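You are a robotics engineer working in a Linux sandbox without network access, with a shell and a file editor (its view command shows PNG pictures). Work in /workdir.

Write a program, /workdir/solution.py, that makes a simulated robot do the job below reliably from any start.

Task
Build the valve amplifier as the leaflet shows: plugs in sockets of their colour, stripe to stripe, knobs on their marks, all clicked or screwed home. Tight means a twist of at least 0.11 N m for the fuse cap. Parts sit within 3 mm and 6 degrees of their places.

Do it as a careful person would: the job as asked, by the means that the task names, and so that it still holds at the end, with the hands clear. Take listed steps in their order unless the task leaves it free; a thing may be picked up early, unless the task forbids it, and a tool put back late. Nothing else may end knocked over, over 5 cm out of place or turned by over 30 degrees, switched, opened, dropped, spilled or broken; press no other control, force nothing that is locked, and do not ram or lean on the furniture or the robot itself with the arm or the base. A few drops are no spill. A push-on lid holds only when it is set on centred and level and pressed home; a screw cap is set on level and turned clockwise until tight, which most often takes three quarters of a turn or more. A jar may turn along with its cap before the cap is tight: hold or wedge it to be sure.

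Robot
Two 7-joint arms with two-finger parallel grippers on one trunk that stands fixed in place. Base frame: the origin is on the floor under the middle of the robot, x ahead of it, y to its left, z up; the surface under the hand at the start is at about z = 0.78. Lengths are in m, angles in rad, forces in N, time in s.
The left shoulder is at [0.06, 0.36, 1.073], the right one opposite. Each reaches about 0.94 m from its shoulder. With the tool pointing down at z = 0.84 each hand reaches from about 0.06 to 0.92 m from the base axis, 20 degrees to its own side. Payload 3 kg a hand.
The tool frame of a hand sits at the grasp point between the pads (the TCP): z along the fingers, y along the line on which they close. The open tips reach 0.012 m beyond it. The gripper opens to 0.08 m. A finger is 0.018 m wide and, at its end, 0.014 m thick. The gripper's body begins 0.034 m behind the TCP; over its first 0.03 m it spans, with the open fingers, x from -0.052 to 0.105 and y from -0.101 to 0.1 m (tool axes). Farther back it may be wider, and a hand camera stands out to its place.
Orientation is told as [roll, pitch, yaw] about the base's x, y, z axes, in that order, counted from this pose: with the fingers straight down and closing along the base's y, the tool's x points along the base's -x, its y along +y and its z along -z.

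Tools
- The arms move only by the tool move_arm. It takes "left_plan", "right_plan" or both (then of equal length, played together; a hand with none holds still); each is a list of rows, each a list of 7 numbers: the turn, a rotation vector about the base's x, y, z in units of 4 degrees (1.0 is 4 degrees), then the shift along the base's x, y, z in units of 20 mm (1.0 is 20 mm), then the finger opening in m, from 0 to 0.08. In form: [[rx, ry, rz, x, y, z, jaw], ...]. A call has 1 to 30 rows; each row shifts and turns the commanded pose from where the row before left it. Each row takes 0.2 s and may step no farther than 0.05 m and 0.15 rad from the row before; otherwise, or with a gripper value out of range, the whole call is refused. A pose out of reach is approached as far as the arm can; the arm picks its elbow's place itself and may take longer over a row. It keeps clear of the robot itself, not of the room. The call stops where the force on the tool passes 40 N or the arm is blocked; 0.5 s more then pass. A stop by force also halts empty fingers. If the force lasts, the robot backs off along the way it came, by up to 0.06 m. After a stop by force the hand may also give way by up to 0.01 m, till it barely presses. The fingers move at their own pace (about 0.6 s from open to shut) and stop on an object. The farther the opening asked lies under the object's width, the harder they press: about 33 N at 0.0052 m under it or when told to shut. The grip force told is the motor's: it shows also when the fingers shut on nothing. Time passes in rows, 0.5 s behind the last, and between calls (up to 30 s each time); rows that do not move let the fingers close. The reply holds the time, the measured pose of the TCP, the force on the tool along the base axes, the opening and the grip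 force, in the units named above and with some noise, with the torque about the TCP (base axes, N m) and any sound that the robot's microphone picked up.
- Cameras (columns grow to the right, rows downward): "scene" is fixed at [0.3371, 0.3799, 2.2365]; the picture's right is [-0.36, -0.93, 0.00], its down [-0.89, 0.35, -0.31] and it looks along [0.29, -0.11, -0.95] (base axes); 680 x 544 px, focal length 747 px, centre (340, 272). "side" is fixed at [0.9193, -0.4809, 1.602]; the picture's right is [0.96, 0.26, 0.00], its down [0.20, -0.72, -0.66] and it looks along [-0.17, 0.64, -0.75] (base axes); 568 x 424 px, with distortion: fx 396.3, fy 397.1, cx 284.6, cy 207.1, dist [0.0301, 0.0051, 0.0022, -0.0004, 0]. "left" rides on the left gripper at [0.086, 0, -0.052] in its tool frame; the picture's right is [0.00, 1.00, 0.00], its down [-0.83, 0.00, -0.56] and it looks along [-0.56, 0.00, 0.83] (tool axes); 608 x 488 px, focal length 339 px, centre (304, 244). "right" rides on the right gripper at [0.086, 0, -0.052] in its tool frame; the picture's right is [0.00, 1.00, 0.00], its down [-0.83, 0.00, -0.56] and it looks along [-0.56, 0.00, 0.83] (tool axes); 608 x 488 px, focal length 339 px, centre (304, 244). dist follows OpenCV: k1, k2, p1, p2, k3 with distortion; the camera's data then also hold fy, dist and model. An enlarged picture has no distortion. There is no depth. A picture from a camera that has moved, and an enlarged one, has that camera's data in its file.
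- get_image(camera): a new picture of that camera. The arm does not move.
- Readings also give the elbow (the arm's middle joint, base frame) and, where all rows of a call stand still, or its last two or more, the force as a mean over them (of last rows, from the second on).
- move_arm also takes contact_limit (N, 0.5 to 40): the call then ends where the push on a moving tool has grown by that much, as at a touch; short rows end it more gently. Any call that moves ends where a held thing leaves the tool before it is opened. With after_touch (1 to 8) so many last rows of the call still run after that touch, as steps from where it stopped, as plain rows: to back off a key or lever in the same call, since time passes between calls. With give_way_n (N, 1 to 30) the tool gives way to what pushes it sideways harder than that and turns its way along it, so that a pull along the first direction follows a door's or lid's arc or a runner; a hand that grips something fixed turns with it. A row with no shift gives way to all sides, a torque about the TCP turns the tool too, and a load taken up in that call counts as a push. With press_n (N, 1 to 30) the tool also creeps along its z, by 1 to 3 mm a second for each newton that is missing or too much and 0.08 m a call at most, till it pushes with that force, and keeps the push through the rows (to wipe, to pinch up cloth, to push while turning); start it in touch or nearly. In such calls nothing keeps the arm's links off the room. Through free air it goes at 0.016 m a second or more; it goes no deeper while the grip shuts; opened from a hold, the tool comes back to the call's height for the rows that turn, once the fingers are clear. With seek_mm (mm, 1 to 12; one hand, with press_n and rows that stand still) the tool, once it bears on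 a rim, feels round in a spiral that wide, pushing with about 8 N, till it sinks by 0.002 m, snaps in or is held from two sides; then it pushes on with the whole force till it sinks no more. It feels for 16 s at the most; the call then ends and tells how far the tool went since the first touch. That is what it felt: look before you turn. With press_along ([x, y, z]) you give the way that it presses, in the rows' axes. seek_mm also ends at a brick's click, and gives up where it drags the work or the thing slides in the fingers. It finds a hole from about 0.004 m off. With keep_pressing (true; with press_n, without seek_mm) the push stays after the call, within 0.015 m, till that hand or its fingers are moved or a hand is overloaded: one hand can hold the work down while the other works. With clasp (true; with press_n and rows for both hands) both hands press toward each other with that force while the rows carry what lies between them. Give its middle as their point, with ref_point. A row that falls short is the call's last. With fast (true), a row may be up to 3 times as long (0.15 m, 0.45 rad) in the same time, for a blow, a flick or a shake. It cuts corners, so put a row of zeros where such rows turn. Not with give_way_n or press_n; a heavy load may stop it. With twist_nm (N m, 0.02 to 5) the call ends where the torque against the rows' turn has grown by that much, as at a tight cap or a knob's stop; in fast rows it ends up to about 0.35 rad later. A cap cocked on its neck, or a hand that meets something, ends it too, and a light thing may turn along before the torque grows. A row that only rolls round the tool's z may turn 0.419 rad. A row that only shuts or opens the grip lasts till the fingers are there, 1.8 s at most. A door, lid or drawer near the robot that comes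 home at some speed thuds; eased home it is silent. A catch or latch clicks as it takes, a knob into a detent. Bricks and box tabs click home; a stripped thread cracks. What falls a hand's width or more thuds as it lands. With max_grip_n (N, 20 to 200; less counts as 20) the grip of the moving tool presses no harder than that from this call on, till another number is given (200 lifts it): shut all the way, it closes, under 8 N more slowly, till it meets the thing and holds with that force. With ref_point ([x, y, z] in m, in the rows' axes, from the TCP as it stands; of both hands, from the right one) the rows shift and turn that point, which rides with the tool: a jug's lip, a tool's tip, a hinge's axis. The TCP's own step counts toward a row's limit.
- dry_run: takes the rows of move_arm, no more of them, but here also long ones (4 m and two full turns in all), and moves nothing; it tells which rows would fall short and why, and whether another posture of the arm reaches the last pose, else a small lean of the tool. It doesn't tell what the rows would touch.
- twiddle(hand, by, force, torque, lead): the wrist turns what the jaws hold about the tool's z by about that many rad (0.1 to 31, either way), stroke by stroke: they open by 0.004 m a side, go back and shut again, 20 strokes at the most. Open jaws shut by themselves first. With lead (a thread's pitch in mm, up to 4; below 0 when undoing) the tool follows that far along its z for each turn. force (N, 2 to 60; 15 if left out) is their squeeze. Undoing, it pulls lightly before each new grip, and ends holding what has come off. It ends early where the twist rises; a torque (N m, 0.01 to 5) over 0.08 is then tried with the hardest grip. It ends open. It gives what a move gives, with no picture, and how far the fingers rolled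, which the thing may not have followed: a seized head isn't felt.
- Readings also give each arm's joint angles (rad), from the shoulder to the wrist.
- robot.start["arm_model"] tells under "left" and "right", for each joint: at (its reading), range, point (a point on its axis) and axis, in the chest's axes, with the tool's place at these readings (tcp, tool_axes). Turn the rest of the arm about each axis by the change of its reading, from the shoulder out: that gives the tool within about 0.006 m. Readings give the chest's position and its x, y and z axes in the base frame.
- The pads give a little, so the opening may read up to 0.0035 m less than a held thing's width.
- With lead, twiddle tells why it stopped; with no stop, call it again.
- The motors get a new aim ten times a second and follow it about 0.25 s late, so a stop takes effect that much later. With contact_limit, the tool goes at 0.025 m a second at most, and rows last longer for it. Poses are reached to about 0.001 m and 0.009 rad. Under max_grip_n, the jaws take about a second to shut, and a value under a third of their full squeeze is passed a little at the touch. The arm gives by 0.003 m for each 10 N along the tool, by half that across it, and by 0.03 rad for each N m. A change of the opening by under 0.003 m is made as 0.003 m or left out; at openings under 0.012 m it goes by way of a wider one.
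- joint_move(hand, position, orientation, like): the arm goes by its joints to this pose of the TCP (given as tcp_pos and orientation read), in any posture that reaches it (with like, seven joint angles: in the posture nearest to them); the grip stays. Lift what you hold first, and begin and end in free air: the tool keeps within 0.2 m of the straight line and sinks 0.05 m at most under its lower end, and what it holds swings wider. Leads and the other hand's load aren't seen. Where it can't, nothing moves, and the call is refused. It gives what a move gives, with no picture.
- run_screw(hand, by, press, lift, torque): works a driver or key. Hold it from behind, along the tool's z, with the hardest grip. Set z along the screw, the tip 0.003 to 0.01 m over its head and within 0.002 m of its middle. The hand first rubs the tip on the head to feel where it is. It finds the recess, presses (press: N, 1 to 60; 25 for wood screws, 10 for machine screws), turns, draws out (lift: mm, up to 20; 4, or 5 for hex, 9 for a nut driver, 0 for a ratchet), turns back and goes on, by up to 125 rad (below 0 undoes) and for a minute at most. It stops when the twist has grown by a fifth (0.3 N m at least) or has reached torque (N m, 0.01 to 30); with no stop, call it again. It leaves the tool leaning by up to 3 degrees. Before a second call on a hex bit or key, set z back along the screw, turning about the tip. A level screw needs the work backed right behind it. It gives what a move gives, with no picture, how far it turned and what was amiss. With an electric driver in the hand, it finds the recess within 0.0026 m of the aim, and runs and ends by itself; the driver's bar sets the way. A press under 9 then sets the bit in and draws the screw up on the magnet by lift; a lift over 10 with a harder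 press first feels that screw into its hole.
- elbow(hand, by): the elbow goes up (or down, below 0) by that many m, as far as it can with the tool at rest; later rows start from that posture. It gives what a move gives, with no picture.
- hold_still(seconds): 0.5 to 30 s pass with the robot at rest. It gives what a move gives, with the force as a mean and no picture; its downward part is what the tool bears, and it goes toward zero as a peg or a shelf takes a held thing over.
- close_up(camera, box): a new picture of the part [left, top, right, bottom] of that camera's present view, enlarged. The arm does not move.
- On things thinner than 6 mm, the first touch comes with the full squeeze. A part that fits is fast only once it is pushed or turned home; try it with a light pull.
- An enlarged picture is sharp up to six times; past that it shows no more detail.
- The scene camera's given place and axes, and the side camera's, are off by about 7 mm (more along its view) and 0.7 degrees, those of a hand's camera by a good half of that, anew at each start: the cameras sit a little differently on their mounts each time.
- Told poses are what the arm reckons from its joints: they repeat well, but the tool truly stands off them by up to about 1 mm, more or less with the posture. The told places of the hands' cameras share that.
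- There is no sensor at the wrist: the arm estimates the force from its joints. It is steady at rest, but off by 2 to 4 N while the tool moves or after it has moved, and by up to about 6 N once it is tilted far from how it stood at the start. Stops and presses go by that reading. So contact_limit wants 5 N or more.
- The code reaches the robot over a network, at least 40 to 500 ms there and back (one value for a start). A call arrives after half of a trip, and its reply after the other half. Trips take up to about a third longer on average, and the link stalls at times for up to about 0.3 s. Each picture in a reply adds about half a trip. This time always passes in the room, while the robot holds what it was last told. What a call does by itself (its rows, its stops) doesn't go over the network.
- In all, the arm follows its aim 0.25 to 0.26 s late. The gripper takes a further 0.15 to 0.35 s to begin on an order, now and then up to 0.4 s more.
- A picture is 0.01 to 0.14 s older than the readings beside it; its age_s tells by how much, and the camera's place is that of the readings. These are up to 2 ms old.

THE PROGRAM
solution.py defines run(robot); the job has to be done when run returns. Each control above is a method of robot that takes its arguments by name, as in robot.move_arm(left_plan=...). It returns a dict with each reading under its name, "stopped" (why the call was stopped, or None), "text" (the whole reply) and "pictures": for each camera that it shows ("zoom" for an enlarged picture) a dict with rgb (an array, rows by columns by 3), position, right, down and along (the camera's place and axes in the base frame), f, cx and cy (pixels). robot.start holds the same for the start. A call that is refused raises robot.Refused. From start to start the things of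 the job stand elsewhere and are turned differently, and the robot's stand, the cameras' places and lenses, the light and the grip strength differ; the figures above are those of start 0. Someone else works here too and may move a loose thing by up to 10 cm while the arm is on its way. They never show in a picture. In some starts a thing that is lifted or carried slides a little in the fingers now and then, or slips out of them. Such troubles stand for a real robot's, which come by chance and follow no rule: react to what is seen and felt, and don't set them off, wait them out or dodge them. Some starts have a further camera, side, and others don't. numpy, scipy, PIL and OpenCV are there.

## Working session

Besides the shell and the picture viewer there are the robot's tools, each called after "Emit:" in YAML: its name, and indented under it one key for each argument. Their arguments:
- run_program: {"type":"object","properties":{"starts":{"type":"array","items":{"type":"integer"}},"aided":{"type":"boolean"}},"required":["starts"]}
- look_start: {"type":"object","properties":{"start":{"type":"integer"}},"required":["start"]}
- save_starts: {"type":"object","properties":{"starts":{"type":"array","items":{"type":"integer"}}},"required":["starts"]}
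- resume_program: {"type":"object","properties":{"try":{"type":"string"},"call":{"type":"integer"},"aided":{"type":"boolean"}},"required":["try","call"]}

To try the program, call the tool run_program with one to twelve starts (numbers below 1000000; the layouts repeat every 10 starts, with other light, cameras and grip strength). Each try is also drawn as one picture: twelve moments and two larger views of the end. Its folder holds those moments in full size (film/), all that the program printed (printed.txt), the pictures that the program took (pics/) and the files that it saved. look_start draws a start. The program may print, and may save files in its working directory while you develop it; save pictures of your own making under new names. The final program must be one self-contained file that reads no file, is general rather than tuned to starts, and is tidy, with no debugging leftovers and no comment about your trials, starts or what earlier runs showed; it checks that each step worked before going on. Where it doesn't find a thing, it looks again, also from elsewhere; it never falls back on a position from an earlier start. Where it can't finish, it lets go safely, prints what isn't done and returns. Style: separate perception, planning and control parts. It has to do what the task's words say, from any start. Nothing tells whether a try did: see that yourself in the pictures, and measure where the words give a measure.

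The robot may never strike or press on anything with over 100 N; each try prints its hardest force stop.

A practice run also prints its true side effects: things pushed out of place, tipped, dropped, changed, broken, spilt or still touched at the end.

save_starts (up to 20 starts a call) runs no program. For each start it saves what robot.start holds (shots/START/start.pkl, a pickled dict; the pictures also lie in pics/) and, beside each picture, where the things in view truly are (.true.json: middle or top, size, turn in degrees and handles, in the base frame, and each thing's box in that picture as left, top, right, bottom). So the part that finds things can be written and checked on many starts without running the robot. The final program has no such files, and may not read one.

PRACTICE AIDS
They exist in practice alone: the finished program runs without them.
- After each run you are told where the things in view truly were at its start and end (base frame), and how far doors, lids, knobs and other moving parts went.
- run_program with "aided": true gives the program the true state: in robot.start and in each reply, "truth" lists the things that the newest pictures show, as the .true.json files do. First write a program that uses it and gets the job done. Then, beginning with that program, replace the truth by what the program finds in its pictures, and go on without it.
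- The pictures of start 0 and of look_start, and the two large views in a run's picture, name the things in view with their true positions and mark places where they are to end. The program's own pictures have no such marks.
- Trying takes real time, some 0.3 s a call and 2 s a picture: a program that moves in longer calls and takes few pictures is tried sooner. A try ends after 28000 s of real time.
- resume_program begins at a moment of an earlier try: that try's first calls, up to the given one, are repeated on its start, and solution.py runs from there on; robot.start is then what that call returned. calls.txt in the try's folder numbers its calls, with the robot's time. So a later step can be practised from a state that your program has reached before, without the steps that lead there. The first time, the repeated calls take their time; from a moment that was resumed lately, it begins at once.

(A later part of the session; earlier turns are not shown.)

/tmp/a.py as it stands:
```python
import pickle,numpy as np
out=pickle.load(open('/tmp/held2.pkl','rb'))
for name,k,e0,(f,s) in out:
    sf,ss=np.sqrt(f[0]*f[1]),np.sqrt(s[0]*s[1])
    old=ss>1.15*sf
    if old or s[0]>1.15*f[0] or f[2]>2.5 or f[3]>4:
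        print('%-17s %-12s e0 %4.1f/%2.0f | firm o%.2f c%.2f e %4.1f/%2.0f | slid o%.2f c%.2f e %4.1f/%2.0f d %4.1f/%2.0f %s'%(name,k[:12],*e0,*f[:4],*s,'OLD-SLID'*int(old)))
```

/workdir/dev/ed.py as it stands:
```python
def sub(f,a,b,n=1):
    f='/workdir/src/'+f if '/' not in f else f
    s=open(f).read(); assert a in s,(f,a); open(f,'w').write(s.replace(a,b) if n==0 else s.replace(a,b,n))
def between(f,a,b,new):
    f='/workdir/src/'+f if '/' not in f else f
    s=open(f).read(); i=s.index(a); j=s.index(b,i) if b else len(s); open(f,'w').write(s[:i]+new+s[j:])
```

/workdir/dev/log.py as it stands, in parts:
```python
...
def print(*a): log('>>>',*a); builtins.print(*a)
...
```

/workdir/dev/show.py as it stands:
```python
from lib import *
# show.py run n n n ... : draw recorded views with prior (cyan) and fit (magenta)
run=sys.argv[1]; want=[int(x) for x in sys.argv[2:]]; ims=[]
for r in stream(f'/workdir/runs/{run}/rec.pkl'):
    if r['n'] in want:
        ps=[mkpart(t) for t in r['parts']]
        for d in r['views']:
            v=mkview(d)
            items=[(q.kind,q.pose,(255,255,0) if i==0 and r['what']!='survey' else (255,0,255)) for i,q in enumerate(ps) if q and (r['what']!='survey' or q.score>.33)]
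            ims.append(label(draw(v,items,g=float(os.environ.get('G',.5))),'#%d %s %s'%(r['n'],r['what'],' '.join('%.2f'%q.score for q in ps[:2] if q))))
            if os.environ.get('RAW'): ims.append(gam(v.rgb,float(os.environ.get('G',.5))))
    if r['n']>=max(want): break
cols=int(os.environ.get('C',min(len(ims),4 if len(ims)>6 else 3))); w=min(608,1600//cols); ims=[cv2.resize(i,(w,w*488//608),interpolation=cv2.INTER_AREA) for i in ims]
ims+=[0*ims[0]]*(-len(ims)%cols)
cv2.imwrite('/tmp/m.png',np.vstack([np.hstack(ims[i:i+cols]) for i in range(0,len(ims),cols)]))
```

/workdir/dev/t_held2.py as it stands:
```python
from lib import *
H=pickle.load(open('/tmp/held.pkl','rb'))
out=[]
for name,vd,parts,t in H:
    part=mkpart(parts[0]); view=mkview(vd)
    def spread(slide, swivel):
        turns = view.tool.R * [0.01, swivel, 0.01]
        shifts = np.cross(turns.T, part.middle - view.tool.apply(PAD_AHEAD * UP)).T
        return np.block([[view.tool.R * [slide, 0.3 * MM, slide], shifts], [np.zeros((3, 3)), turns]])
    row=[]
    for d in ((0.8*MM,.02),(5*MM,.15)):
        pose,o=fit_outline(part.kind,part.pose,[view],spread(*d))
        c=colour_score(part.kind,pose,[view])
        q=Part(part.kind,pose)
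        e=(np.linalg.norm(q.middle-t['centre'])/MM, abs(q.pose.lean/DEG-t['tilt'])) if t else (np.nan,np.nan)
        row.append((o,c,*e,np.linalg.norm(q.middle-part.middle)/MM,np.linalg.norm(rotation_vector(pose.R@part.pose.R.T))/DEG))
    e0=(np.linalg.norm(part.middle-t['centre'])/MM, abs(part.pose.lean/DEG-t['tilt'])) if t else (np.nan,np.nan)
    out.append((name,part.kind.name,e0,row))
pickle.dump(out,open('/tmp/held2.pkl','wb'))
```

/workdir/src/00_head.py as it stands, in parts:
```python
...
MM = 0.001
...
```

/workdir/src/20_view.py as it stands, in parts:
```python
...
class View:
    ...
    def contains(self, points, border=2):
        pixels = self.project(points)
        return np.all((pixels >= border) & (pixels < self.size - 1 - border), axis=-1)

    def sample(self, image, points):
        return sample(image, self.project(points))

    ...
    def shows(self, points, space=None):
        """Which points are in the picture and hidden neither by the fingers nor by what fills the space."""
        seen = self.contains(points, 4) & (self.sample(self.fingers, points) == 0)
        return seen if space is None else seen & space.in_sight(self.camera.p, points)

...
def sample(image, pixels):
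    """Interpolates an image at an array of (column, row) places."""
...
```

```bash
cd /workdir && sed -n 95,255p src/10_kit.py; grep -n "def finger_solids" -A25 src/*.py | head -60
```

```text
        return np.all((points > self.low - margin) & (points < self.high + margin), axis=-1)

    def surface(self, step):
        faces = []
        for axis in range(3):
            ticks = [spaced(a, b, step) if k != axis else [a, b] for k, (a, b) in enumerate(zip(self.low, self.high))]
            faces.append(grid(*ticks))
        return np.concatenate(faces)

    def outline(self, eye, step):
        """Points on the edges that are seen from the eye, and the edges' directions."""
        points, tangents = [], []
        for axis in range(3):
            ticks = [*zip(self.low[:2], self.high[:2]), (self.bottom, self.top, *self.seams)]
            ticks[axis] = inner_ticks(self.low[axis], self.high[axis], step)
            points.append(grid(*ticks))
            tangents.append(np.tile(np.eye(3)[axis], (len(points[-1]), 1)))
        points, tangents = np.concatenate(points), np.concatenate(tangents)
        seen = exposed(self, points, eye)
        return points[seen], tangents[seen]


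def rod(bottom, top, radius, bore=-np.inf):
    return Turned((bottom, radius), (top, radius), bore=bore)


@dataclass
class Mark:
    """A line that tells how a part is turned."""
    ends: np.ndarray            # as (z, radius)
    bearing: float
    width: float
    contrast: int               # 1 for a bright line, -1 for a dark one


STRIPE = Mark(np.array([(3, 15.9), (16, 15.9)]) * MM, np.pi, 3 * MM, 1)
POINTER = Mark(np.array([(20, 4.5), (20, 9.5)]) * MM, 0.0, 2 * MM, -1)


@dataclass(eq=False)
class Kind:
    """A sort of part. Its lengths are given in millimetres."""
    name: str
    shape: object
    looks: list                 # pairs of a material and a solid that shows it from every side
    seats: tuple = ()           # where such parts go, in the chassis frame
    symmetry: int = 0           # ways round that it fits; 0 for any
    fastening: str = "rest"     # "rest", "snap" or "screw"
    lead_in: float = 0          # height over its seat at which it meets its counterpart
    grip_heights: tuple = ()    # where the pads may hold it, the best first
    mark: Mark = None

    def __post_init__(self):
        self.seats, self.grip_heights = np.array(self.seats) * MM, np.array(self.grip_heights) * MM
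        self.lead_in *= MM
        self.plug = self.mark is STRIPE
        self.middle = UP * (self.shape.bottom + self.shape.top) / 2
        self.size = np.linalg.norm(self.shape.hull - self.middle, axis=1).max()
        self.width = np.ptp(self.shape.hull[:, 0])


def plug(name, body, rims, looks, places, grip_heights):
    base = [(-11, 2.5), (-9, 4), (0, 4), (0, 15.5), (18.5, 15.5)]
    shape = Turned(*base, *body, rims=[*base[-2:], *rims])
    return Kind(name, shape, looks, [(x, y, SOCKET_HEIGHT / MM) for x, y in places], 1, "snap", 11, grip_heights, STRIPE)


PLUG_BASE, CAN, CAN_TOP = rod(0, 18.5, 15.5), rod(0, 70, 15.5), rod(68.5, 73, 13)
COVER_BOX = Block((-28.7, 28.7), (-26.7, 26.7), (0.2, 51.8), seams=[48.9])
COVER = Kind(
    "transformer cover", COVER_BOX, [("black", COVER_BOX)],
    [(72, y, 0) for y in (0, -132, 132)], 2, "rest", 48, (40, 12))
CAPACITOR = plug(
    "capacitor can", [(70, 15.5), (71, 13)], [(70, 15.5), (71, 13)], [("blue", CAN)],
    [(72, -64), (72, 64)], (60, 52, 66, 44, 36, 28, 20, 12, 4))
RECTIFIER = plug(
    "rectifier valve", [(18.5, 14.5), (56.5, 21), (76, 15), (89, 13.5), (95, 3)], [(27, 11.5), (73.5, 11.3), (84.4, 11.5)],
    [("black", PLUG_BASE), ("glass", Turned((18.5, 14.5), (56.5, 21), (89, 13), (95, 3)))], [(0, 0)], (84, 56.5, 10, 3))
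POWER = plug(
    "power valve", [(18.5, 14.5), (85, 14.5), (92.5, 9.5), (95, 3)], [(27, 11.5), (73.5, 11.3), (84.4, 11.5)],
    [("brown", PLUG_BASE), ("glass", Turned((18.5, 14.5), (87, 14.5), (95, 5)))], [(0, y) for y in (-135, -72, 72, 135)], (76, 68, 83, 60, 52, 44, 36, 28, 10, 3))
DRIVER = plug(
    "driver valve", [(18.5, 14), (53.5, 14), (60, 10), (63, 3)], [(27, 11.5), (42, 11.4), (52.4, 11.5)],
    [("red", PLUG_BASE), ("glass", Turned((18.5, 14), (55, 14), (63, 5)))], [(-68, -98), (-68, 98)], (46, 39, 52, 32, 10, 3))
SHIELD = Kind(
    "valve shield", Turned((0, 19), (56, 19), rims=[(z, r) for z in (0, 56) for r in (16.5, 19)]),
    [("metal", rod(54.5, 57, 19, bore=16.5))], [(-68, -98, 0), (-68, 98, 0)], 0, "rest", 76, (46, 38, 28))
SHIELD_FOOT = rod(-1, 1.5, 19, bore=16.5)
KNOB = Kind(
    "control knob", Turned((0, 12), (8.5, 12), (8.5, 11.2), (18.6, 10.8), rims=[(0, 12), (8.4, 12), (18.6, 10.6)]),
    [("cream", Turned((0, 12), (18, 11)))], [(-74, y, 1) for y in (0, -45, 45)], 1, "snap", 8, (15, 12, 5), POINTER)
JEWEL = Kind(
    "pilot jewel", Turned((0, 10.1), (9, 10.1), (13.7, 9.1), (15.5, 4), rims=[(0, 10.1), (9, 10), (13.7, 9)]),
    [("green", Turned((0, 10.2), (13.5, 9.7)))], [(-82, -151, 3)], 0, "snap", 10, (11, 4))
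FUSE_CAP = Kind(
    "fuse cap", Turned((0, 12.7), (20, 12.7), rims=[(0, 12.6), (9.6, 12.7), (19.8, 12.5)]),
    [("black", rod(0, 20, 12.7))], [(-82, 151, 4.7)], 0, "screw", 9, (20, 5))
LEAFLET = (COVER, CAPACITOR, RECTIFIER, POWER, DRIVER, SHIELD, KNOB, JEWEL, FUSE_CAP)

RING = Kind("stand ring", Turned((0, 18), (13, 18), rims=[(0, 18), (12.7, 18), (12.7, 11.7)]),
            [("wood", rod(11, 13, 17, bore=13))])
CHASSIS_BODY = Block((-113, 105), (-177, 177), (-DECK_HEIGHT / MM, 0))
CHASSIS_SOLIDS = (
    [(CHASSIS_BODY, np.zeros(3))]
    + [(Block((-113, 105), (-4.5, 4.5), (0, 2)), np.array([0, side * 172.5, 0]) * MM) for side in (-1, 1)]
    + [(Block((-24, 24), (-22, 22), (0, 48)), seat) for seat in COVER.seats]
    + [(Turned((-12, 15.5), (0, 15.5)), seat) for kind in LEAFLET if kind.plug for seat in kind.seats]
    + [(Turned((-1, 3), (8, 3)), seat) for seat in KNOB.seats]
    + [(Turned((-4, 11), (0, 11), (0, 6), (10, 6)), kind.seats[0]) for kind in (JEWEL, FUSE_CAP)])
MAT = Block((-205, 197), (-450, 450), (-(DECK_HEIGHT + MAT_THICKNESS) / MM, -DECK_HEIGHT / MM))


MEASURED, SIGHTED, DISTURBED = 0.5 * MM, 2.5 * MM, 7 * MM
GLIMPSED, LEGIBLE, PLAIN = 0.3, 0.74, 0.88


@dataclass(eq=False, frozen=True)
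class Part:
    kind: Kind
    pose: Pose
    score: float = 0.0      # how well it fitted the pictures
    doubt: float = SIGHTED  # how far it may be from that pose
    seat: int = None        # the seat that it has been built into
    mark_seen: float = 0.0  # from 0 to 1, how well the stripe, pointer or rim that tells its way round has been seen

    @property
    def marked(self):
        return self.mark_seen > LEGIBLE

    @property
    def middle(self):
        return self.pose.apply(self.kind.middle)

    @property
    def standing(self):
        return self.pose.lean < 30 * DEG


FULL_OPENING = 80 * MM
PAD_AHEAD = 3.4 * MM        # from the TCP to the middle of the pads
CAMERA_MOUNT = Pose([0.087, 0.0, -0.053], rot_y(-34.2 * DEG) @ rot_z(np.pi / 2))


def finger_solids(opening):
    """The two fingers as blocks in the tool frame."""
    steps = [((-9, 9), (0, 14.5), (-5, 12)), ((-9.5, 9.5), (8, 19), (-12, -5)),
             ((-10, 10), (11, 23), (-19, -12)), ((-10.5, 10.5), (10, 26), (-34, -19))]
    return [(Block(*ranges), Pose(R=rot_z(turn)) @ Pose([0, opening / 2, 0]))
            for ranges in steps for turn in (0, np.pi)]


HAND_SOLIDS = [
    (Block((-21, 21), (-101, 101), (-48, -34)), Pose()),
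    (Block((-25, 25), (-103, 103), (-66, -48)), Pose()),
    (Block((-31, 31), (-104, 104), (-105, -66)), Pose()),
    (Block((-52, -25), (-16, 16), (-82, -45)), Pose()),
    (Block((-15, 15), (-13, 13), (-12, 12)), Pose([0.088, 0, -0.066], CAMERA_MOUNT.R)),
    (Block((-32, 32), (-6, 6), (-6, 6)), Pose([0.056, 0, -0.083], rot_y(-20 * DEG))),
    (Turned((-290, 48), (-100, 45)), Pose())]


src/10_kit.py:238:def finger_solids(opening):
src/10_kit.py-239-    """The two fingers as blocks in the tool frame."""
src/10_kit.py-240-    steps = [((-9, 9), (0, 14.5), (-5, 12)), ((-9.5, 9.5), (8, 19), (-12, -5)),
src/10_kit.py-241-             ((-10, 10), (11, 23), (-19, -12)), ((-10.5, 10.5), (10, 26), (-34, -19))]
src/10_kit.py-242-    return [(Block(*ranges), Pose(R=rot_z(turn)) @ Pose([0, opening / 2, 0]))
src/10_kit.py-243-            for ranges in steps for turn in (0, np.pi)]
src/10_kit.py-244-
src/10_kit.py-245-
src/10_kit.py-246-HAND_SOLIDS = [
src/10_kit.py-247-    (Block((-21, 21), (-101, 101), (-48, -34)), Pose()),
src/10_kit.py-248-    (Block((-25, 25), (-103, 103), (-66, -48)), Pose()),
src/10_kit.py-249-    (Block((-31, 31), (-104, 104), (-105, -66)), Pose()),
src/10_kit.py-250-    (Block((-52, -25), (-16, 16), (-82, -45)), Pose()),
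src/10_kit.py-251-    (Block((-15, 15), (-13, 13), (-12, 12)), Pose([0.088, 0, -0.066], CAMERA_MOUNT.R)),
src/10_kit.py-252-    (Block((-32, 32), (-6, 6), (-6, 6)), Pose([0.056, 0, -0.083], rot_y(-20 * DEG))),
src/10_kit.py-253-    (Turned((-290, 48), (-100, 45)), Pose())]
src/10_kit.py-254-
src/10_kit.py-255-
```

```bash
cd /workdir/dev && cp /tmp/held2.pkl /tmp/held2_old.pkl && python3 - <<'EOF'
from ed import *
sub('20_view.py','''        seen = self.contains(points, 4) & (self.sample(self.fingers, points) == 0)
''','''        between = self.tool is None or abs((points - self.tool.p) @ self.tool.R[:, 1]) < self.opening / 2 + 2 * MM
        seen = self.contains(points, 4) & (between | (self.sample(self.fingers, points) == 0))
''')
EOF
( ulimit -v 1700000; OMP_NUM_THREADS=1 timeout 550 python3 t_held2.py ); cat > /tmp/b.py <<'EOF'
import pickle,numpy as np,sys
for f in sys.argv[1:]:
  out=pickle.load(open(f,'rb')); print(f)
  for k in sorted({o[1] for o in out}):
    R=[o for o in out if o[1]==k and np.isfinite(o[2][0])]
    if not R: continue
    s='%-18s n%3d'%(k,len(R))
    for nm,rule in dict(prior=None,firm=lambda f,s:0,old=lambda f,s:s[0]*s[1]>1.32*f[0]*f[1],o13=lambda f,s:s[0]>1.3*f[0],slid=lambda f,s:1).items():
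        e=np.array([o[2][0] if rule is None else o[3][int(rule(*o[3]))][2] for o in R])
        s+=' | %s %.2f %.2f %d'%(nm,e.mean(),np.quantile(e,.9),(e>2.5).sum())
    print(s)
EOF
python3 /tmp/b.py /tmp/held2_old.pkl /tmp/held2.pkl; python3 /tmp/a.py | grep "shield\|transf"
```

```text
/tmp/held2_old.pkl
capacitor can      n 67 | prior 1.00 1.73 0 | firm 1.04 1.73 1 | old 1.04 1.73 1 | o13 1.04 1.73 1 | slid 1.27 2.05 2
control knob       n 31 | prior 0.85 1.52 0 | firm 0.89 1.46 0 | old 0.90 1.46 0 | o13 0.89 1.46 0 | slid 1.48 1.94 2
driver valve       n 63 | prior 1.42 2.10 3 | firm 1.34 1.94 3 | old 1.21 1.88 2 | o13 1.22 1.88 2 | slid 1.37 2.36 3
power valve        n132 | prior 1.52 2.56 16 | firm 1.51 2.34 11 | old 1.50 2.30 10 | o13 1.50 2.32 10 | slid 2.19 3.57 49
rectifier valve    n 30 | prior 1.36 2.27 3 | firm 1.24 2.05 1 | old 1.24 2.05 1 | o13 1.24 2.05 1 | slid 2.00 3.01 6
transformer cover  n 62 | prior 1.62 2.85 9 | firm 1.51 2.28 6 | old 1.40 2.05 5 | o13 1.40 2.05 5 | slid 1.82 3.96 10
valve shield       n 81 | prior 1.81 3.63 20 | firm 1.85 3.75 20 | old 2.06 3.75 25 | o13 1.85 3.75 20 | slid 2.40 4.31 34
/tmp/held2.pkl
capacitor can      n 67 | prior 1.00 1.73 0 | firm 1.04 1.68 1 | old 1.04 1.68 1 | o13 1.04 1.68 1 | slid 1.32 2.19 3
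control knob       n 31 | prior 0.85 1.52 0 | firm 0.84 1.58 0 | old 0.84 1.58 0 | o13 0.84 1.58 0 | slid 1.07 1.72 0
driver valve       n 63 | prior 1.42 2.10 3 | firm 1.31 1.85 3 | old 1.17 1.81 2 | o13 1.18 1.81 2 | slid 1.30 2.04 4
power valve        n132 | prior 1.52 2.56 16 | firm 1.64 2.46 11 | old 1.67 2.50 13 | o13 1.65 2.46 11 | slid 2.23 3.41 51
rectifier valve    n 30 | prior 1.36 2.27 3 | firm 1.29 2.21 1 | old 1.32 2.21 1 | o13 1.32 2.21 1 | slid 2.27 3.42 8
transformer cover  n 62 | prior 1.62 2.85 9 | firm 1.54 2.26 6 | old 1.46 2.05 5 | o13 1.46 2.05 5 | slid 1.64 3.05 8
valve shield       n 81 | prior 1.81 3.63 20 | firm 1.86 3.32 17 | old 1.82 3.24 15 | o13 1.86 3.32 17 | slid 2.16 3.47 23
025_start42#112   valve shield e0  1.7/ 0 | firm o0.54 c0.04 e  1.5/ 1 | slid o0.56 c0.05 e  2.3/ 0 d  2.9/ 0 OLD-SLID
025_start43#138   valve shield e0  3.6/ 1 | firm o0.57 c0.03 e  2.8/ 0 | slid o0.55 c0.02 e  4.7/ 1 d  1.2/ 0 
025_start43#140   valve shield e0  2.2/ 0 | firm o0.58 c0.03 e  2.6/ 1 | slid o0.57 c0.03 e  2.8/ 0 d  0.7/ 0 
025_start43#142   valve shield e0  2.8/ 0 | firm o0.58 c0.03 e  3.3/ 0 | slid o0.57 c0.03 e  3.5/ 1 d  0.8/ 1 
025_start43#143   valve shield e0  3.0/ 0 | firm o0.56 c0.03 e  2.8/ 0 | slid o0.57 c0.03 e  2.1/ 0 d  1.0/ 0 
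025_start48#27    transformer  e0 10.6/156 | firm o0.21 c0.47 e 11.5/155 | slid o0.48 c0.77 e  6.4/136 d  7.6/19 OLD-SLID
025_start48#30    transformer  e0  2.5/84 | firm o0.33 c0.83 e  2.3/83 | slid o0.56 c0.82 e  0.9/76 d  3.2/ 8 OLD-SLID
025_start48#40    transformer  e0  1.2/179 | firm o0.58 c0.84 e  0.4/179 | slid o0.59 c0.84 e  0.4/179 d  1.0/ 0 
025_start48#186   valve shield e0  4.4/ 5 | firm o0.38 c0.01 e  4.5/ 5 | slid o0.38 c0.01 e  4.5/ 5 d  0.1/ 1 
027_start44#13    transformer  e0  5.9/ 1 | firm o0.17 c0.67 e  5.9/ 1 | slid o0.18 c0.68 e  5.4/ 1 d  0.6/ 2 
027_start47#16    transformer  e0  7.2/ 2 | firm o0.34 c0.68 e  5.7/ 0 | slid o0.74 c0.73 e  0.8/ 1 d  6.5/ 1 OLD-SLID
027_start47#23    transformer  e0  7.5/ 5 | firm o0.19 c0.81 e  6.9/ 4 | slid o0.31 c0.74 e 13.1/10 d  5.9/15 OLD-SLID
028_start51#107   valve shield e0  4.1/11 | firm o0.49 c0.02 e  4.5/12 | slid o0.47 c0.02 e  2.1/ 9 d  4.7/ 2 
028_start55#19    transformer  e0  5.2/ 1 | firm o0.48 c0.63 e  4.3/ 0 | slid o0.48 c0.63 e  4.0/ 0 d  1.3/ 1 
028_start55#103   valve shield e0  3.6/ 2 | firm o0.53 c0.11 e  2.6/ 1 | slid o0.56 c0.08 e  1.4/ 0 d  2.2/ 2 
028_start55#104   valve shield e0  3.1/ 2 | firm o0.51 c0.10 e  3.2/ 2 | slid o0.57 c0.11 e  0.8/ 0 d  2.4/ 2 
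028_start55#105   valve shield e0  4.1/ 2 | firm o0.49 c0.04 e  3.9/ 2 | slid o0.55 c0.05 e  1.7/ 1 d  2.4/ 2 
028_start55#106   valve shield e0  3.7/ 1 | firm o0.50 c0.03 e  3.4/ 1 | slid o0.56 c0.10 e  1.8/ 1 d  2.4/ 2 OLD-SLID
028_start55#107   valve shield e0  3.4/ 2 | firm o0.52 c0.10 e  3.2/ 2 | slid o0.57 c0.10 e  1.9/ 0 d  1.9/ 2 
028_start55#115   valve shield e0  3.4/ 3 | firm o0.53 c0.14 e  3.6/ 2 | slid o0.59 c0.13 e  2.0/ 0 d  1.9/ 3 
028_start55#116   valve shield e0  3.8/ 2 | firm o0.50 c0.21 e  3.8/ 2 | slid o0.56 c0.10 e  1.7/ 0 d  2.2/ 2 
028_start55#117   valve shield e0  2.8/ 2 | firm o0.50 c0.17 e  3.3/ 2 | slid o0.57 c0.11 e  1.5/ 0 d  1.7/ 2 
028_start55#118   valve shield e0  4.3/ 2 | firm o0.51 c0.10 e  3.5/ 2 | slid o0.58 c0.10 e  1.9/ 0 d  3.0/ 2 
028_start55#119   valve shield e0  4.4/ 1 | firm o0.54 c0.19 e  4.3/ 2 | slid o0.60 c0.46 e  1.7/ 1 d  2.8/ 1 OLD-SLID
028_start55#130   valve shield e0  2.7/ 0 | firm o0.54 c0.03 e  2.8/ 1 | slid o0.54 c0.03 e  2.7/ 1 d  0.3/ 1 
028_start57#25    transformer  e0  3.1/ 7 | firm o0.18 c0.68 e  3.6/ 7 | slid o0.17 c0.64 e  3.1/ 0 d  5.4/ 7 
```

```bash
cat > /tmp/c.py <<'EOF'
import pickle,numpy as np
out=pickle.load(open('/tmp/held2.pkl','rb'))
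for name,k,e0,(f,s) in sorted(out,key=lambda o:(o[1],o[3][1][0]/o[3][0][0])):
    if s[0]>(1.04 if 'shield' in k else 1.14)*f[0]:
        print('%-17s %-12s r%.2f rs%.2f | firm o%.2f e %4.1f/%2.0f | slid e %4.1f/%2.0f d %4.1f/%2.0f'%(name,k[:12],s[0]/f[0],np.sqrt(s[0]*s[1]/f[0]/f[1]),f[0],*f[2:4],*s[2:]))
EOF
python3 /tmp/c.py; cd /workdir/dev; C=4 RAW=1 python3 show.py 027_start44 13; cp /tmp/m.png /tmp/m1.png;  C=4 RAW=1 python3 show.py 027_start47 23; cp /tmp/m.png /tmp/m2.png; C=4 RAW=1 python3 show.py 028_start57 25; cp /tmp/m.png /tmp/m3.png;  C=4 RAW=1 python3 show.py 028_start55 19; python3 -c "
import cv2,numpy as np
a=[cv2.imread(f)[:,:800] for f in ('/tmp/m1.png','/tmp/m2.png','/tmp/m3.png','/tmp/m.png')]
cv2.imwrite('/tmp/m.png',np.vstack([np.hstack(a[:2]),np.hstack(a[2:])]))"
```

```text
025_start43#123   driver valve r1.15 rs1.04 | firm o0.40 e  3.3/ 6 | slid e  4.1/ 5 d  1.1/ 1
028_start55#84    driver valve r1.20 rs0.98 | firm o0.34 e  1.1/ 0 | slid e  2.9/ 1 d  3.4/ 1
028_start56#107   driver valve r1.98 rs1.56 | firm o0.28 e  8.9/ 8 | slid e  0.9/ 2 d  8.2/ 7
028_start57#155   fuse cap     r1.50 rs1.24 | firm o0.45 e  nan/nan | slid e  nan/nan d  4.5/ 1
025_start45#119   power valve  r1.17 rs1.08 | firm o0.45 e  1.2/ 1 | slid e  1.7/ 2 d  0.4/ 5
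025_start45#95    power valve  r1.19 rs1.00 | firm o0.36 e  5.1/ 2 | slid e  1.3/ 0 d  5.4/ 3
027_start44#51    power valve  r1.20 rs1.09 | firm o0.30 e  1.7/ 1 | slid e  1.9/ 0 d  3.4/ 1
025_start43#65    power valve  r1.24 rs1.11 | firm o0.31 e  2.8/ 1 | slid e  1.3/ 1 d  2.8/ 0
028_start50#57    power valve  r1.98 rs1.67 | firm o0.19 e  3.0/ 1 | slid e  3.5/ 1 d  5.0/ 2
028_start50#39    rectifier va r1.14 rs1.00 | firm o0.32 e  1.5/ 1 | slid e  2.3/ 2 d  2.0/ 3
027_start46#39    rectifier va r1.15 rs1.05 | firm o0.44 e  0.8/ 1 | slid e  2.4/ 0 d  2.5/ 1
025_start43#58    rectifier va r1.16 rs1.08 | firm o0.43 e  1.6/ 0 | slid e  2.3/ 3 d  0.8/ 2
028_start56#45    rectifier va r1.21 rs1.11 | firm o0.48 e  1.4/ 3 | slid e  2.0/ 1 d  4.2/ 3
025_start48#96    rectifier va r1.57 rs1.30 | firm o0.18 e  2.9/ 5 | slid e  4.0/ 1 d  1.9/ 6
027_start47#23    transformer  r1.59 rs1.21 | firm o0.19 e  6.9/ 4 | slid e 13.1/10 d  5.9/15
025_start48#30    transformer  r1.69 rs1.29 | firm o0.33 e  2.3/83 | slid e  0.9/76 d  3.2/ 8
027_start47#16    transformer  r2.19 rs1.54 | firm o0.34 e  5.7/ 0 | slid e  0.8/ 1 d  6.5/ 1
025_start48#27    transformer  r2.32 rs1.95 | firm o0.21 e 11.5/155 | slid e  6.4/136 d  7.6/19
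028_start55#109   valve shield r1.04 rs1.04 | firm o0.57 e  2.4/ 1 | slid e  1.7/ 1 d  2.4/ 1
027_start49#102   valve shield r1.04 rs0.78 | firm o0.54 e  1.1/ 0 | slid e  2.6/ 1 d  2.5/ 1
027_start46#120   valve shield r1.05 rs0.96 | firm o0.57 e  1.2/ 0 | slid e  2.3/ 0 d  1.7/ 0
025_start42#112   valve shield r1.05 rs1.21 | firm o0.54 e  1.5/ 1 | slid e  2.3/ 0 d  2.9/ 0
028_start51#112   valve shield r1.05 rs1.02 | firm o0.63 e  1.2/ 0 | slid e  1.2/ 3 d  1.6/ 3
028_start55#103   valve shield r1.05 rs0.90 | firm o0.53 e  2.6/ 1 | slid e  1.4/ 0 d  2.2/ 2
027_start49#109   valve shield r1.06 rs0.75 | firm o0.53 e  1.5/ 1 | slid e  3.1/ 1 d  1.8/ 1
027_start40#108   valve shield r1.06 rs1.01 | firm o0.52 e  1.8/ 0 | slid e  2.6/ 0 d  2.5/ 0
028_start50#101   valve shield r1.06 rs1.01 | firm o0.49 e  1.4/ 0 | slid e  2.1/ 1 d  2.0/ 1
028_start51#101   valve shield r1.07 rs1.12 | firm o0.53 e  1.2/ 0 | slid e  2.2/ 0 d  2.3/ 0
028_start57#129   valve shield r1.08 rs1.06 | firm o0.52 e  0.6/ 1 | slid e  2.3/ 0 d  2.8/ 0
028_start55#108   valve shield r1.10 rs1.15 | firm o0.51 e  2.3/ 1 | slid e  1.8/ 0 d  1.7/ 2
028_start55#107   valve shield r1.11 rs1.05 | firm o0.52 e  3.2/ 2 | slid e  1.9/ 0 d  1.9/ 2
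028_start55#115   valve shield r1.11 rs1.04 | firm o0.53 e  3.6/ 2 | slid e  2.0/ 0 d  1.9/ 3
028_start55#105   valve shield r1.11 rs1.14 | firm o0.49 e  3.9/ 2 | slid e  1.7/ 1 d  2.4/ 2
028_start55#116   valve shield r1.11 rs0.71 | firm o0.50 e  3.8/ 2 | slid e  1.7/ 0 d  2.2/ 2
028_start55#106   valve shield r1.12 rs1.76 | firm o0.50 e  3.4/ 1 | slid e  1.8/ 1 d  2.4/ 2
028_start55#104   valve shield r1.12 rs1.10 | firm o0.51 e  3.2/ 2 | slid e  0.8/ 0 d  2.4/ 2
028_start55#119   valve shield r1.12 rs1.63 | firm o0.54 e  4.3/ 2 | slid e  1.7/ 1 d  2.8/ 1
028_start55#118   valve shield r1.13 rs1.08 | firm o0.51 e  3.5/ 2 | slid e  1.9/ 0 d  3.0/ 2
028_start55#128   valve shield r1.13 rs1.05 | firm o0.51 e  1.6/ 0 | slid e  2.5/ 1 d  1.6/ 0
028_start55#117   valve shield r1.14 rs0.86 | firm o0.50 e  3.3/ 2 | slid e  1.5/ 0 d  1.7/ 2
```

View /tmp/m.png

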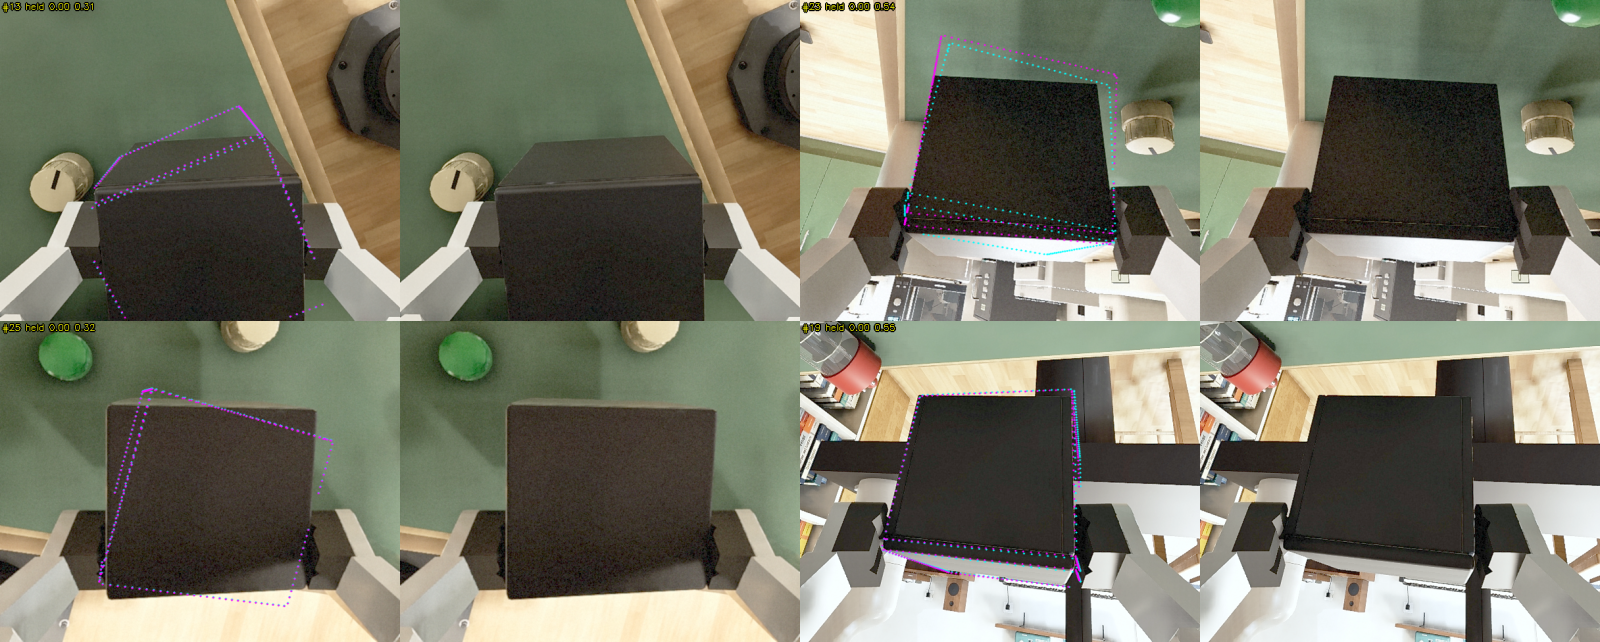

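```bash
cd /workdir && cat src/34_plan.py
```

```text
class Bench:
    """What is known about the chassis, the parts and the stand rings."""

    def __init__(self, chassis):
        self.chassis, self.parts = chassis, []
        self.spaces = lru_cache(4)(Space)

    def space(self, *without, floor=0.0):
        return self.spaces(self.chassis, tuple(part for part in self.parts if part not in without), floor)

    def swap(self, old, new):
        self.parts = [part for part in self.parts if part is not old] + ([new] if new else [])
        return new

    def loose(self, *kinds):
        return [part for part in self.parts if part.seat is None and part.kind in kinds]

    def built(self):
        return [part for part in self.parts if part.seat is not None]

    def missing(self, kind):
        return len(kind.seats) - sum(part.kind is kind for part in self.parts)

    def free_seats(self, kind):
        taken = [part.seat for part in self.parts if part.kind is kind]
        return [seat for seat in range(len(kind.seats)) if seat not in taken]

    def seat_pose(self, kind, seat):
        return self.chassis @ Pose(kind.seats[seat])

    def neighbours(self, part, gap, built=False):
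        """The loose parts, and the built ones if asked, that come nearer to this one than the gap, the nearest first."""
        gaps = {other: gap_between(part, other) for other in self.loose(*LEAFLET) + built * self.built() if other is not part}
        return sorted((other for other in gaps if gaps[other] < gap), key=gaps.get)


def gap_between(a, b):
    spines = [part.pose.apply(np.linspace(0, 2 * part.kind.middle, 9)) for part in (a, b)]
    return level_distance(spines[0][:, None], spines[1]).min() - a.kind.shape.radius - b.kind.shape.radius


@dataclass
class Move:
    """One hand takes a part and sets it down again or, where the width is nil, pushes it along with shut fingers."""
    part: Part
    hand: str
    grip: Pose              # the tool in the part's frame
    width: float
    goal: Pose
    cost: float
    seat: int = None
    ring: Part = None


def cheapest(moves):
    return min(filter(None, moves), key=lambda move: move.cost, default=None)


def first(moves):
    return next(filter(None, moves), None)


UPRIGHT, ON_SIDE, UPSIDE_DOWN = 0.0, np.pi / 2, np.pi
LEAST_GAP = 2.5 * MM        # between a part and each open finger
PUSH_GAP = 5 * MM           # between a part and the shut fingers before they push it


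@cache
def gripping_points(width, gap=LEAST_GAP):
    """The hand, with the fingers both on a part and open."""
    return np.concatenate([hand_points(width + 2 * gap), solid_points(finger_solids(width)[:2], 6.5 * MM)])


@cache
def grip_styles(kind):
    """Tool poses in a part's frame that pinch it along its y axis, the widths held, and their costs.

    There are two rows of costs: for a move to a resting place and for one to the seat.
    """
    # Columns: tilt, skew and slope of the tool in degrees; height, sideways shift and retreat of the pads in millimetres.
    rows = grid(range(-180, 180, 10 if kind.plug else 5), [0], [0], kind.grip_heights / MM, [0], [0, 2.5, 5, 7.5, 9.5])
    if kind is COVER:
        rows = np.vstack([rows, grid(range(-45, 46, 5), range(-24, 25, 8), range(-14, 15, 7), [40, 46, 51], range(-21, 22, 7), [0])])
    (tilt, skew, slope), (height, aside, retreat) = rows.T[:3] * DEG, rows.T[3:] * MM
    axes, askew = rot_z(skew) @ rot_x(slope) @ rot_y(tilt) @ TOOL_DOWN, np.hypot(skew, slope)
    grips = Pose(np.column_stack([aside, 0 * aside, height]) - (PAD_AHEAD + retreat)[:, None] * axes[..., 2], axes)
    points, rank = skin(kind.shape, 1 * MM), abs(height[:, None] - kind.grip_heights).argmin(axis=1)
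    widths = np.array([np.ptp(points[abs(points[:, 2] - z) < 10 * MM, 0]) for z in kind.grip_heights])[rank]
    pinched = [grips.apply(7.5 * MM * UP) + side * (widths / 2 - 4 * MM)[:, None] * axes[..., 1] for side in (-1, 1)]
    sound = [k for k in np.flatnonzero(kind.shape.holds(np.array(pinched)).all(axis=0))
             if not kind.shape.holds(grips[k].apply(HAND_POINTS), 4 * MM).any()]
    widths = np.minimum((widths + 18 * MM * np.sin(askew)) / np.cos(askew), FULL_OPENING - 2 * LEAST_GAP).round(3)
    costs = (0.06 * rank + 6 * askew + 0.015 * (retreat / MM) ** 2
             + 0.002 * (aside / MM) ** 2 + 0.006 * ((height - kind.grip_heights[rank]) / MM) ** 2)
    seating = tilt_cost(grips) + np.where((askew > 0) | (tilt != 0) & (kind.fastening == "screw"), np.inf, 0)
    if kind is KNOB:        # the flats of its skirt would turn it, so it is built in with the pads above them
        lowest = grips.apply(finger_solids(0)[0][0].hull)[..., 2].min(axis=1)
        grips = grips.raised(np.maximum(KNOB_SKIRT + 1 * MM - lowest, 0) * (rank == 0))
        seating += np.where(rank == 0, 0, np.inf)
        costs += np.where((rank == 0) & (retreat > 6 * MM), np.inf, 0)
    return grips[sound], widths[sound], np.array([costs, costs + seating])[:, sound]


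def tilt_cost(tools):
    tilt = np.pi - tools.lean
    return np.where(tilt < 72 * DEG, 0.25 * tilt + 0.5 * tilt ** 2, np.inf)


class Planner:
    """Chooses the next move: straight to a seat if it can, else by way of a resting place."""

    BETWEEN_ARMS = np.array([0.6, 0.0, 0.0])
    NEAR = 0.09             # a part within this distance may be in the hand's way
    DETOUR = 0.6            # the cost of setting a part down on the way

    def __init__(self, bench, reaches):
        self.bench, self.reaches = bench, reaches
        self.random, self.whim = np.random.default_rng(0), 0.0
        self.hemmed_in = None

    def add_costs(self, costs, hand, space, widths, tools, budget):
        """Adds how awkward it is to hold a part with the tool at these poses. What passes the budget becomes infinite."""
        shape, reach = tools.p.shape[:-1], self.reaches[hand]
        costs, widths, tools = np.broadcast_to(costs, shape).flatten(), np.broadcast_to(widths, shape).ravel(), Pose.stack([tools])
        slope = abs(tools.R[:, 2, 1])
        costs += np.where(slope < 0.55, 2 * slope + tilt_cost(tools) + self.whim * self.random.random(len(costs)), np.inf)
        some = np.flatnonzero(costs < budget)
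        if len(some):
            posture = reach.posture(tools[some])
            ease = np.minimum(posture.ease, reach.posture(tools[some].raised(0.08)).ease)
            clear = (ease > 0) & ~space.at_lamp(tools[some].raised(0.08))
            clear[clear] = space.gaps(posture.forearm[clear], FOREARM_POINTS, slice(-1, None))[0] > 10 * MM
            costs[some] += np.where(clear, 0.8 * (1 - ease) + 4 * (ease < STRAINED), np.inf)
        for width in np.unique(widths):
            some = (costs < budget) & (widths == width)
            room = space.room(tools[some], gripping_points(width))
            costs[some] += np.where(room > 0, 1.2 * (1 - room), np.inf)
        return np.where(costs < budget, costs, np.inf).reshape(shape)

    def moves(self, part, goals, space, seating=False):
        """For each goal a good move that brings the part there, or None. A goal may be turned about its axis."""
        kind, best = part.kind, [None] * len(goals)
        if not goals or space.covers(part):
            return best
        turns = np.arange(0, 360, 90 if kind is COVER else 10) * DEG
        picking = turns + (0 if part.standing or kind is COVER else bearing(part.pose.R[2]))
        askew = 1 - np.cos(kind.symmetry * (turns - picking[:, None]))
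        stripe_averted = kind.plug * (np.cos(turns) < 0.8)
        askew = np.where(askew < 1e-3, 0.25 * stripe_averted, np.inf) if seating else 0.2 * askew * part.standing
        starts, ends = part.pose @ spins(picking), Pose.stack(goals)[:, None, None] @ spins(turns)
        risks = space.hazard(Pose.stack(goals).p)[:, None, None] * (not seating)
        styles, widths, costs = grip_styles(kind)
        costs = costs[int(seating)]
        bounds = costs + sum(tilt_cost(poses @ styles[:, None]).min(axis=1) for poses in (starts, ends[0]))
        order = np.argsort(bounds)
        for some, hand in itertools.product(np.split(order, np.arange(2, 30) ** 3), HANDS):
            budget = cheapest(best).cost + 0.3 if any(best) else 12
            some = some[bounds[some] < budget - 0.3]
            if not len(some):
                continue
            at_start = self.add_costs(costs[some, None], hand, space, widths[some, None], starts @ styles[some, None], budget)
            useful = np.isfinite(at_start).any(axis=1)
            some, paired = some[useful], at_start[useful, :, None] + askew
            tools = ends @ styles[some, None]
            totals = self.add_costs(paired.min(axis=1) + risks, hand, space, widths[some, None], tools, budget)
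            for goal, total in enumerate(totals):
                for style, turn in zip(*np.unravel_index(np.argsort(total, axis=None)[:3], total.shape) if total.size else ()):
                    if total[style, turn] < (best[goal].cost if best[goal] else np.inf):
                        grip = Pose(R=rot_z(picking[paired[style, :, turn].argmin()])) @ styles[some[style]]
                        move = Move(part, hand, grip, widths[some[style]], tools[goal, style, turn] @ grip.inverse(), total[style, turn])
                        best[goal] = move if self.can_carry(move, space) else best[goal]
        return best

    def can_carry(self, move, space):
        points = np.concatenate([hand_points(move.width)[::3], load_points(move.part.kind, move.grip)])
        return route(self.reaches[move.hand], space, move.part.pose @ move.grip, move.goal @ move.grip, points, True) is not None

    def seating(self, part, space):
        seats = self.bench.free_seats(part.kind)[:1 if part.kind is KNOB else None]
        moves = self.moves(part, [self.bench.seat_pose(part.kind, seat) for seat in seats], space, seating=True)
        return cheapest(replace(move, seat=seat) for move, seat in zip(moves, seats) if move)

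    def rests(self, part, space, lean, away_from=None):
        """Moves that stand a plug in a free ring, or set a part on the bare mat: upright, on its side or upside down."""
        kind, wishes = part.kind, [part.middle, self.BETWEEN_ARMS, space.roomiest]
        if lean == ON_SIDE:
            places = [(spot @ lying_pose(kind, yaw * DEG), None)
                      for spot in space.bare_spots(kind.size + 6 * MM, wishes) for yaw in range(0, 360, 45)]
        elif kind.plug:
            rings = [ring for ring in self.bench.loose(RING) if space.is_free(ring.pose.p + RING_HEIGHT * UP, kind.shape.radius)]
            places = [(Pose(ring.pose.p + RING_HEIGHT * UP, self.bench.chassis.R), ring) for ring in rings if lean == UPRIGHT]
        else:
            places = [(spot if lean == UPRIGHT else end_for_end(spot, kind.shape), None)
                      for spot in space.bare_spots(kind.width / 2 + 12 * MM, 3 * wishes)]
        if away_from:
            places = [(goal, ring) for goal, ring in places if gap_between(replace(part, pose=goal), away_from) > self.NEAR]
        moves = self.moves(part, [goal for goal, _ in places], space)
        return sorted((replace(move, ring=ring) for move, (_, ring) in zip(moves, places) if move), key=lambda move: move.cost)

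    def detour(self, part, space, lean, onward):
        """The best move to a resting place, counting the cost of going on from there."""
        options = (replace(move, cost=move.cost + self.DETOUR + after.cost)
                   for move in self.rests(part, space, lean) if (after := onward(replace(part, pose=move.goal), space)))
        return cheapest(itertools.islice(options, 8 if part.standing else 4))

    def likely_seating(self, part, space):
        """A move to a seat for a part whose way round may not be known yet."""
        turns = (0, 90, 180, 270) if part.kind.mark and not part.marked else (0,)
        return first(self.seating(replace(part, pose=part.pose @ Pose(R=rot_z(turn * DEG))), space) for turn in turns)

    def righting(self, part, space):
        """A move that stands a part up or, if it is upside down, lays it where it can be stood up."""
        if part.pose.lean > 120 * DEG:
            return self.detour(part, space, ON_SIDE, self.righting)
        return cheapest(self.rests(part, space, UPRIGHT))

    def advance(self, part, space):
        """The best move that brings a part nearer to its seat, or None."""
        mark_hidden = part.kind.mark and not part.marked and part.doubt <= MEASURED
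        direct = self.likely_seating(part, space) if part.standing and not mark_hidden else None
        if direct and direct.cost < 2 * self.DETOUR:
            return replace(direct, part=part)
        known = replace(part, mark_seen=part.mark_seen * part.standing)
        move = cheapest([direct, self.detour(known, space, UPRIGHT, self.likely_seating)])
        for lean in (ON_SIDE, UPSIDE_DOWN):
            if not move and part.pose.lean > lean - 60 * DEG:
                move = self.detour(part, space, lean, self.righting)
        if not move:
            move = cheapest(self.rests(part, space, UPRIGHT))
            move = move if move and (move.cost > 4 * self.DETOUR or not part.standing) else None
        return move and replace(move, part=part)

    def push(self, part, space, way):
        """The best move that pushes a part this way, or None."""
        yaw, tilt, slope, depth, aside = grid(np.arange(0, 360, 15) * DEG, np.arange(-45, 46, 15) * DEG,
                                              np.array([-14, 0, 14]) * DEG, np.array([9, 6, 3]) * MM, np.array([-5, 0, 5]) * MM).T
        axes = rot_z(yaw + self.bench.chassis.yaw) @ rot_x(slope) @ rot_y(tilt) @ TOOL_DOWN
        line = Pose(part.middle, rot_z(bearing(way)))
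        body = (line.inverse() @ part.pose).apply(skin(part.kind.shape, 3 * MM))
        tips = Pose(np.zeros((len(axes), 3)), line.R.T @ axes).apply(solid_points(finger_solids(0)[:2], 20 * MM))
        rear = body[abs(body[:, 1]) < 20 * MM, 0].min() - PUSH_GAP
        places = np.column_stack([rear - tips[..., 0].max(axis=1), aside - tips[..., 1].mean(axis=1), -depth - tips[..., 2].min(axis=1)])
        tools = Pose(line.apply(places), axes)
        grips = part.pose.inverse() @ tools
        moves = []
        for hand in HANDS:
            costs = 0.25 * (abs(aside) - depth + 9 * MM) / MM + abs(axes[..., 1] @ unit(way))
            for travelled in spaced(0, way, 10 * MM):
                costs = self.add_costs(costs, hand, space, 0.0, tools.shifted(travelled), 30)
                costs[np.argsort(costs)[600:]] = np.inf
            moves.append(first(Move(part, hand, grips[k], 0.0, part.pose.shifted(way), costs[k]) for k in np.argsort(costs)
                               if costs[k] < np.inf and not part.kind.shape.holds(grips[k].apply(hand_points(0)), 1 * MM).any()))
        return cheapest(moves)

    def dislodge(self, part, space):
        """A push toward the nearest place at which a part could be gripped, or None."""
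        lengthwise = part.pose.yaw if abs(part.pose.axis[2]) > 0.87 else bearing(part.pose.axis)
        turns = np.concatenate([np.arange(0, 360, 15) * DEG, np.arange(0, 360, 90) * DEG + self.bench.chassis.yaw - lengthwise])
        turns, distances = grid(turns, np.array([25, 45, 65, 85, 110, 160]) * MM).T
        directions = heading(lengthwise + turns)
        ways, legs = distances[:, None] * directions, np.minimum(distances, 45 * MM)
        rolling_off = abs(np.sin(turns)) * np.maximum(directions @ -self.bench.chassis.R[:, 0], 0) * (not part.standing)
        costs = (10 * distances + 0.8 * abs(np.sin(2 * turns)) + 2 * space.hazard(part.middle + ways) + 4 * rolling_off
                 + self.whim * self.random.random(len(ways)))
        push = cache(lambda turn, distance: self.push(part, space, heading(lengthwise + turn) * (distance + PUSH_GAP)))
        options = (k for k in np.argsort(costs) if space.lets_slide(part, ways[k]) and push(turns[k], legs[k]))
        return first(push(turns[k], legs[k]) for k in itertools.islice(options, 30)
                     if self.advance(replace(part, pose=part.pose.shifted(ways[k])), space))

    def clear_away(self, other, part):
        return first(cheapest(self.rests(other, self.bench.space(other), lean, part)) for lean in (UPRIGHT, ON_SIDE))

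    def make_way(self, part, plan, undoing):
        """The move that a plan has for a part or, before it, one that clears away a part which thwarts that plan."""
        def move_without(others):
            return plan(part, self.bench.space(part, *others))

        near = blocking = self.bench.neighbours(part, self.NEAR, undoing)
        move = move_without([])
        if move or not near or not move_without(near):
            return move
        for other in sorted(reversed(near), key=lambda other: np.inf if other.seat is None else LEAFLET.index(other.kind)):
            rest = [some for some in blocking if some is not other]
            encloses = other.kind is SHIELD and any(gap_between(other, some) < -20 * MM for some in rest)
            blocking = rest if rest and not encloses and move_without(rest) else blocking
        order = sorted(blocking, key=lambda other: -LEAFLET.index(other.kind)) + self.bench.neighbours(part, self.NEAR)
        return first(self.clear_away(other, part) for other in order)

    def move_for(self, parts):
        """A move for one of these parts, or for one that is in its way. What has fallen on the deck comes first."""
        def rank(part):
            return 1 if part.standing else 0 if part.middle[2] > self.bench.chassis.p[2] else 2

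        for _, group in itertools.groupby(sorted(parts, key=rank), rank):
            if move := cheapest(self.advance(part, self.bench.space(part)) for part in group):
                return move
        for undoing, plan, part in itertools.product((False, True), (self.advance, self.dislodge), parts):
            if move := self.make_way(part, plan, undoing):
                self.hemmed_in = part
                return move
        return None

    def next_move(self, kind):
        """The next move toward building in this kind of part, or None. A part for which way was made keeps its turn."""
        parts = self.bench.loose(kind)
        waiting = [part for part in parts if self.hemmed_in and level_distance(part.middle, self.hemmed_in.middle) < 20 * MM]
        return self.move_for(waiting) or self.move_for([part for part in parts if part not in waiting])

    @staticmethod
    def has_room(space, width, tool):
        return space.room(Pose.stack([tool]), hand_points(width))[0] > 0

    @staticmethod
    def opening(space, width, tool):
        """The widest useful opening for which the fingers have room."""
        gaps = [gap for gap in (9 * MM, 6 * MM, 4 * MM) if space.room(Pose.stack([tool]), gripping_points(width, gap))[0] >= 0.5]
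        return min(width + 2 * max(gaps, default=LEAST_GAP), FULL_OPENING)

    def stroke(self, hand, space, kind, tool):
        """Where a clockwise stroke about the tool's axis should begin, and how far it may turn."""
        turns = np.arange(-40, 41, 2) * DEG
        tools = tool @ spins(turns)
        free = (space.room(tools, gripping_points(kind.width, 7 * MM)) >= 0.5) & (self.reaches[hand].posture(tools).ease > 0)
        stretches = ndimage.label(free | (abs(turns) < 3 * DEG))[0]
        begin, end = np.flatnonzero(stretches == stretches[len(turns) // 2])[[0, -1]]
        spare = max(end - begin - 18, 0) // 2
        return tools[begin + spare], min(turns[end - spare] - turns[begin + spare], 36 * DEG)
```

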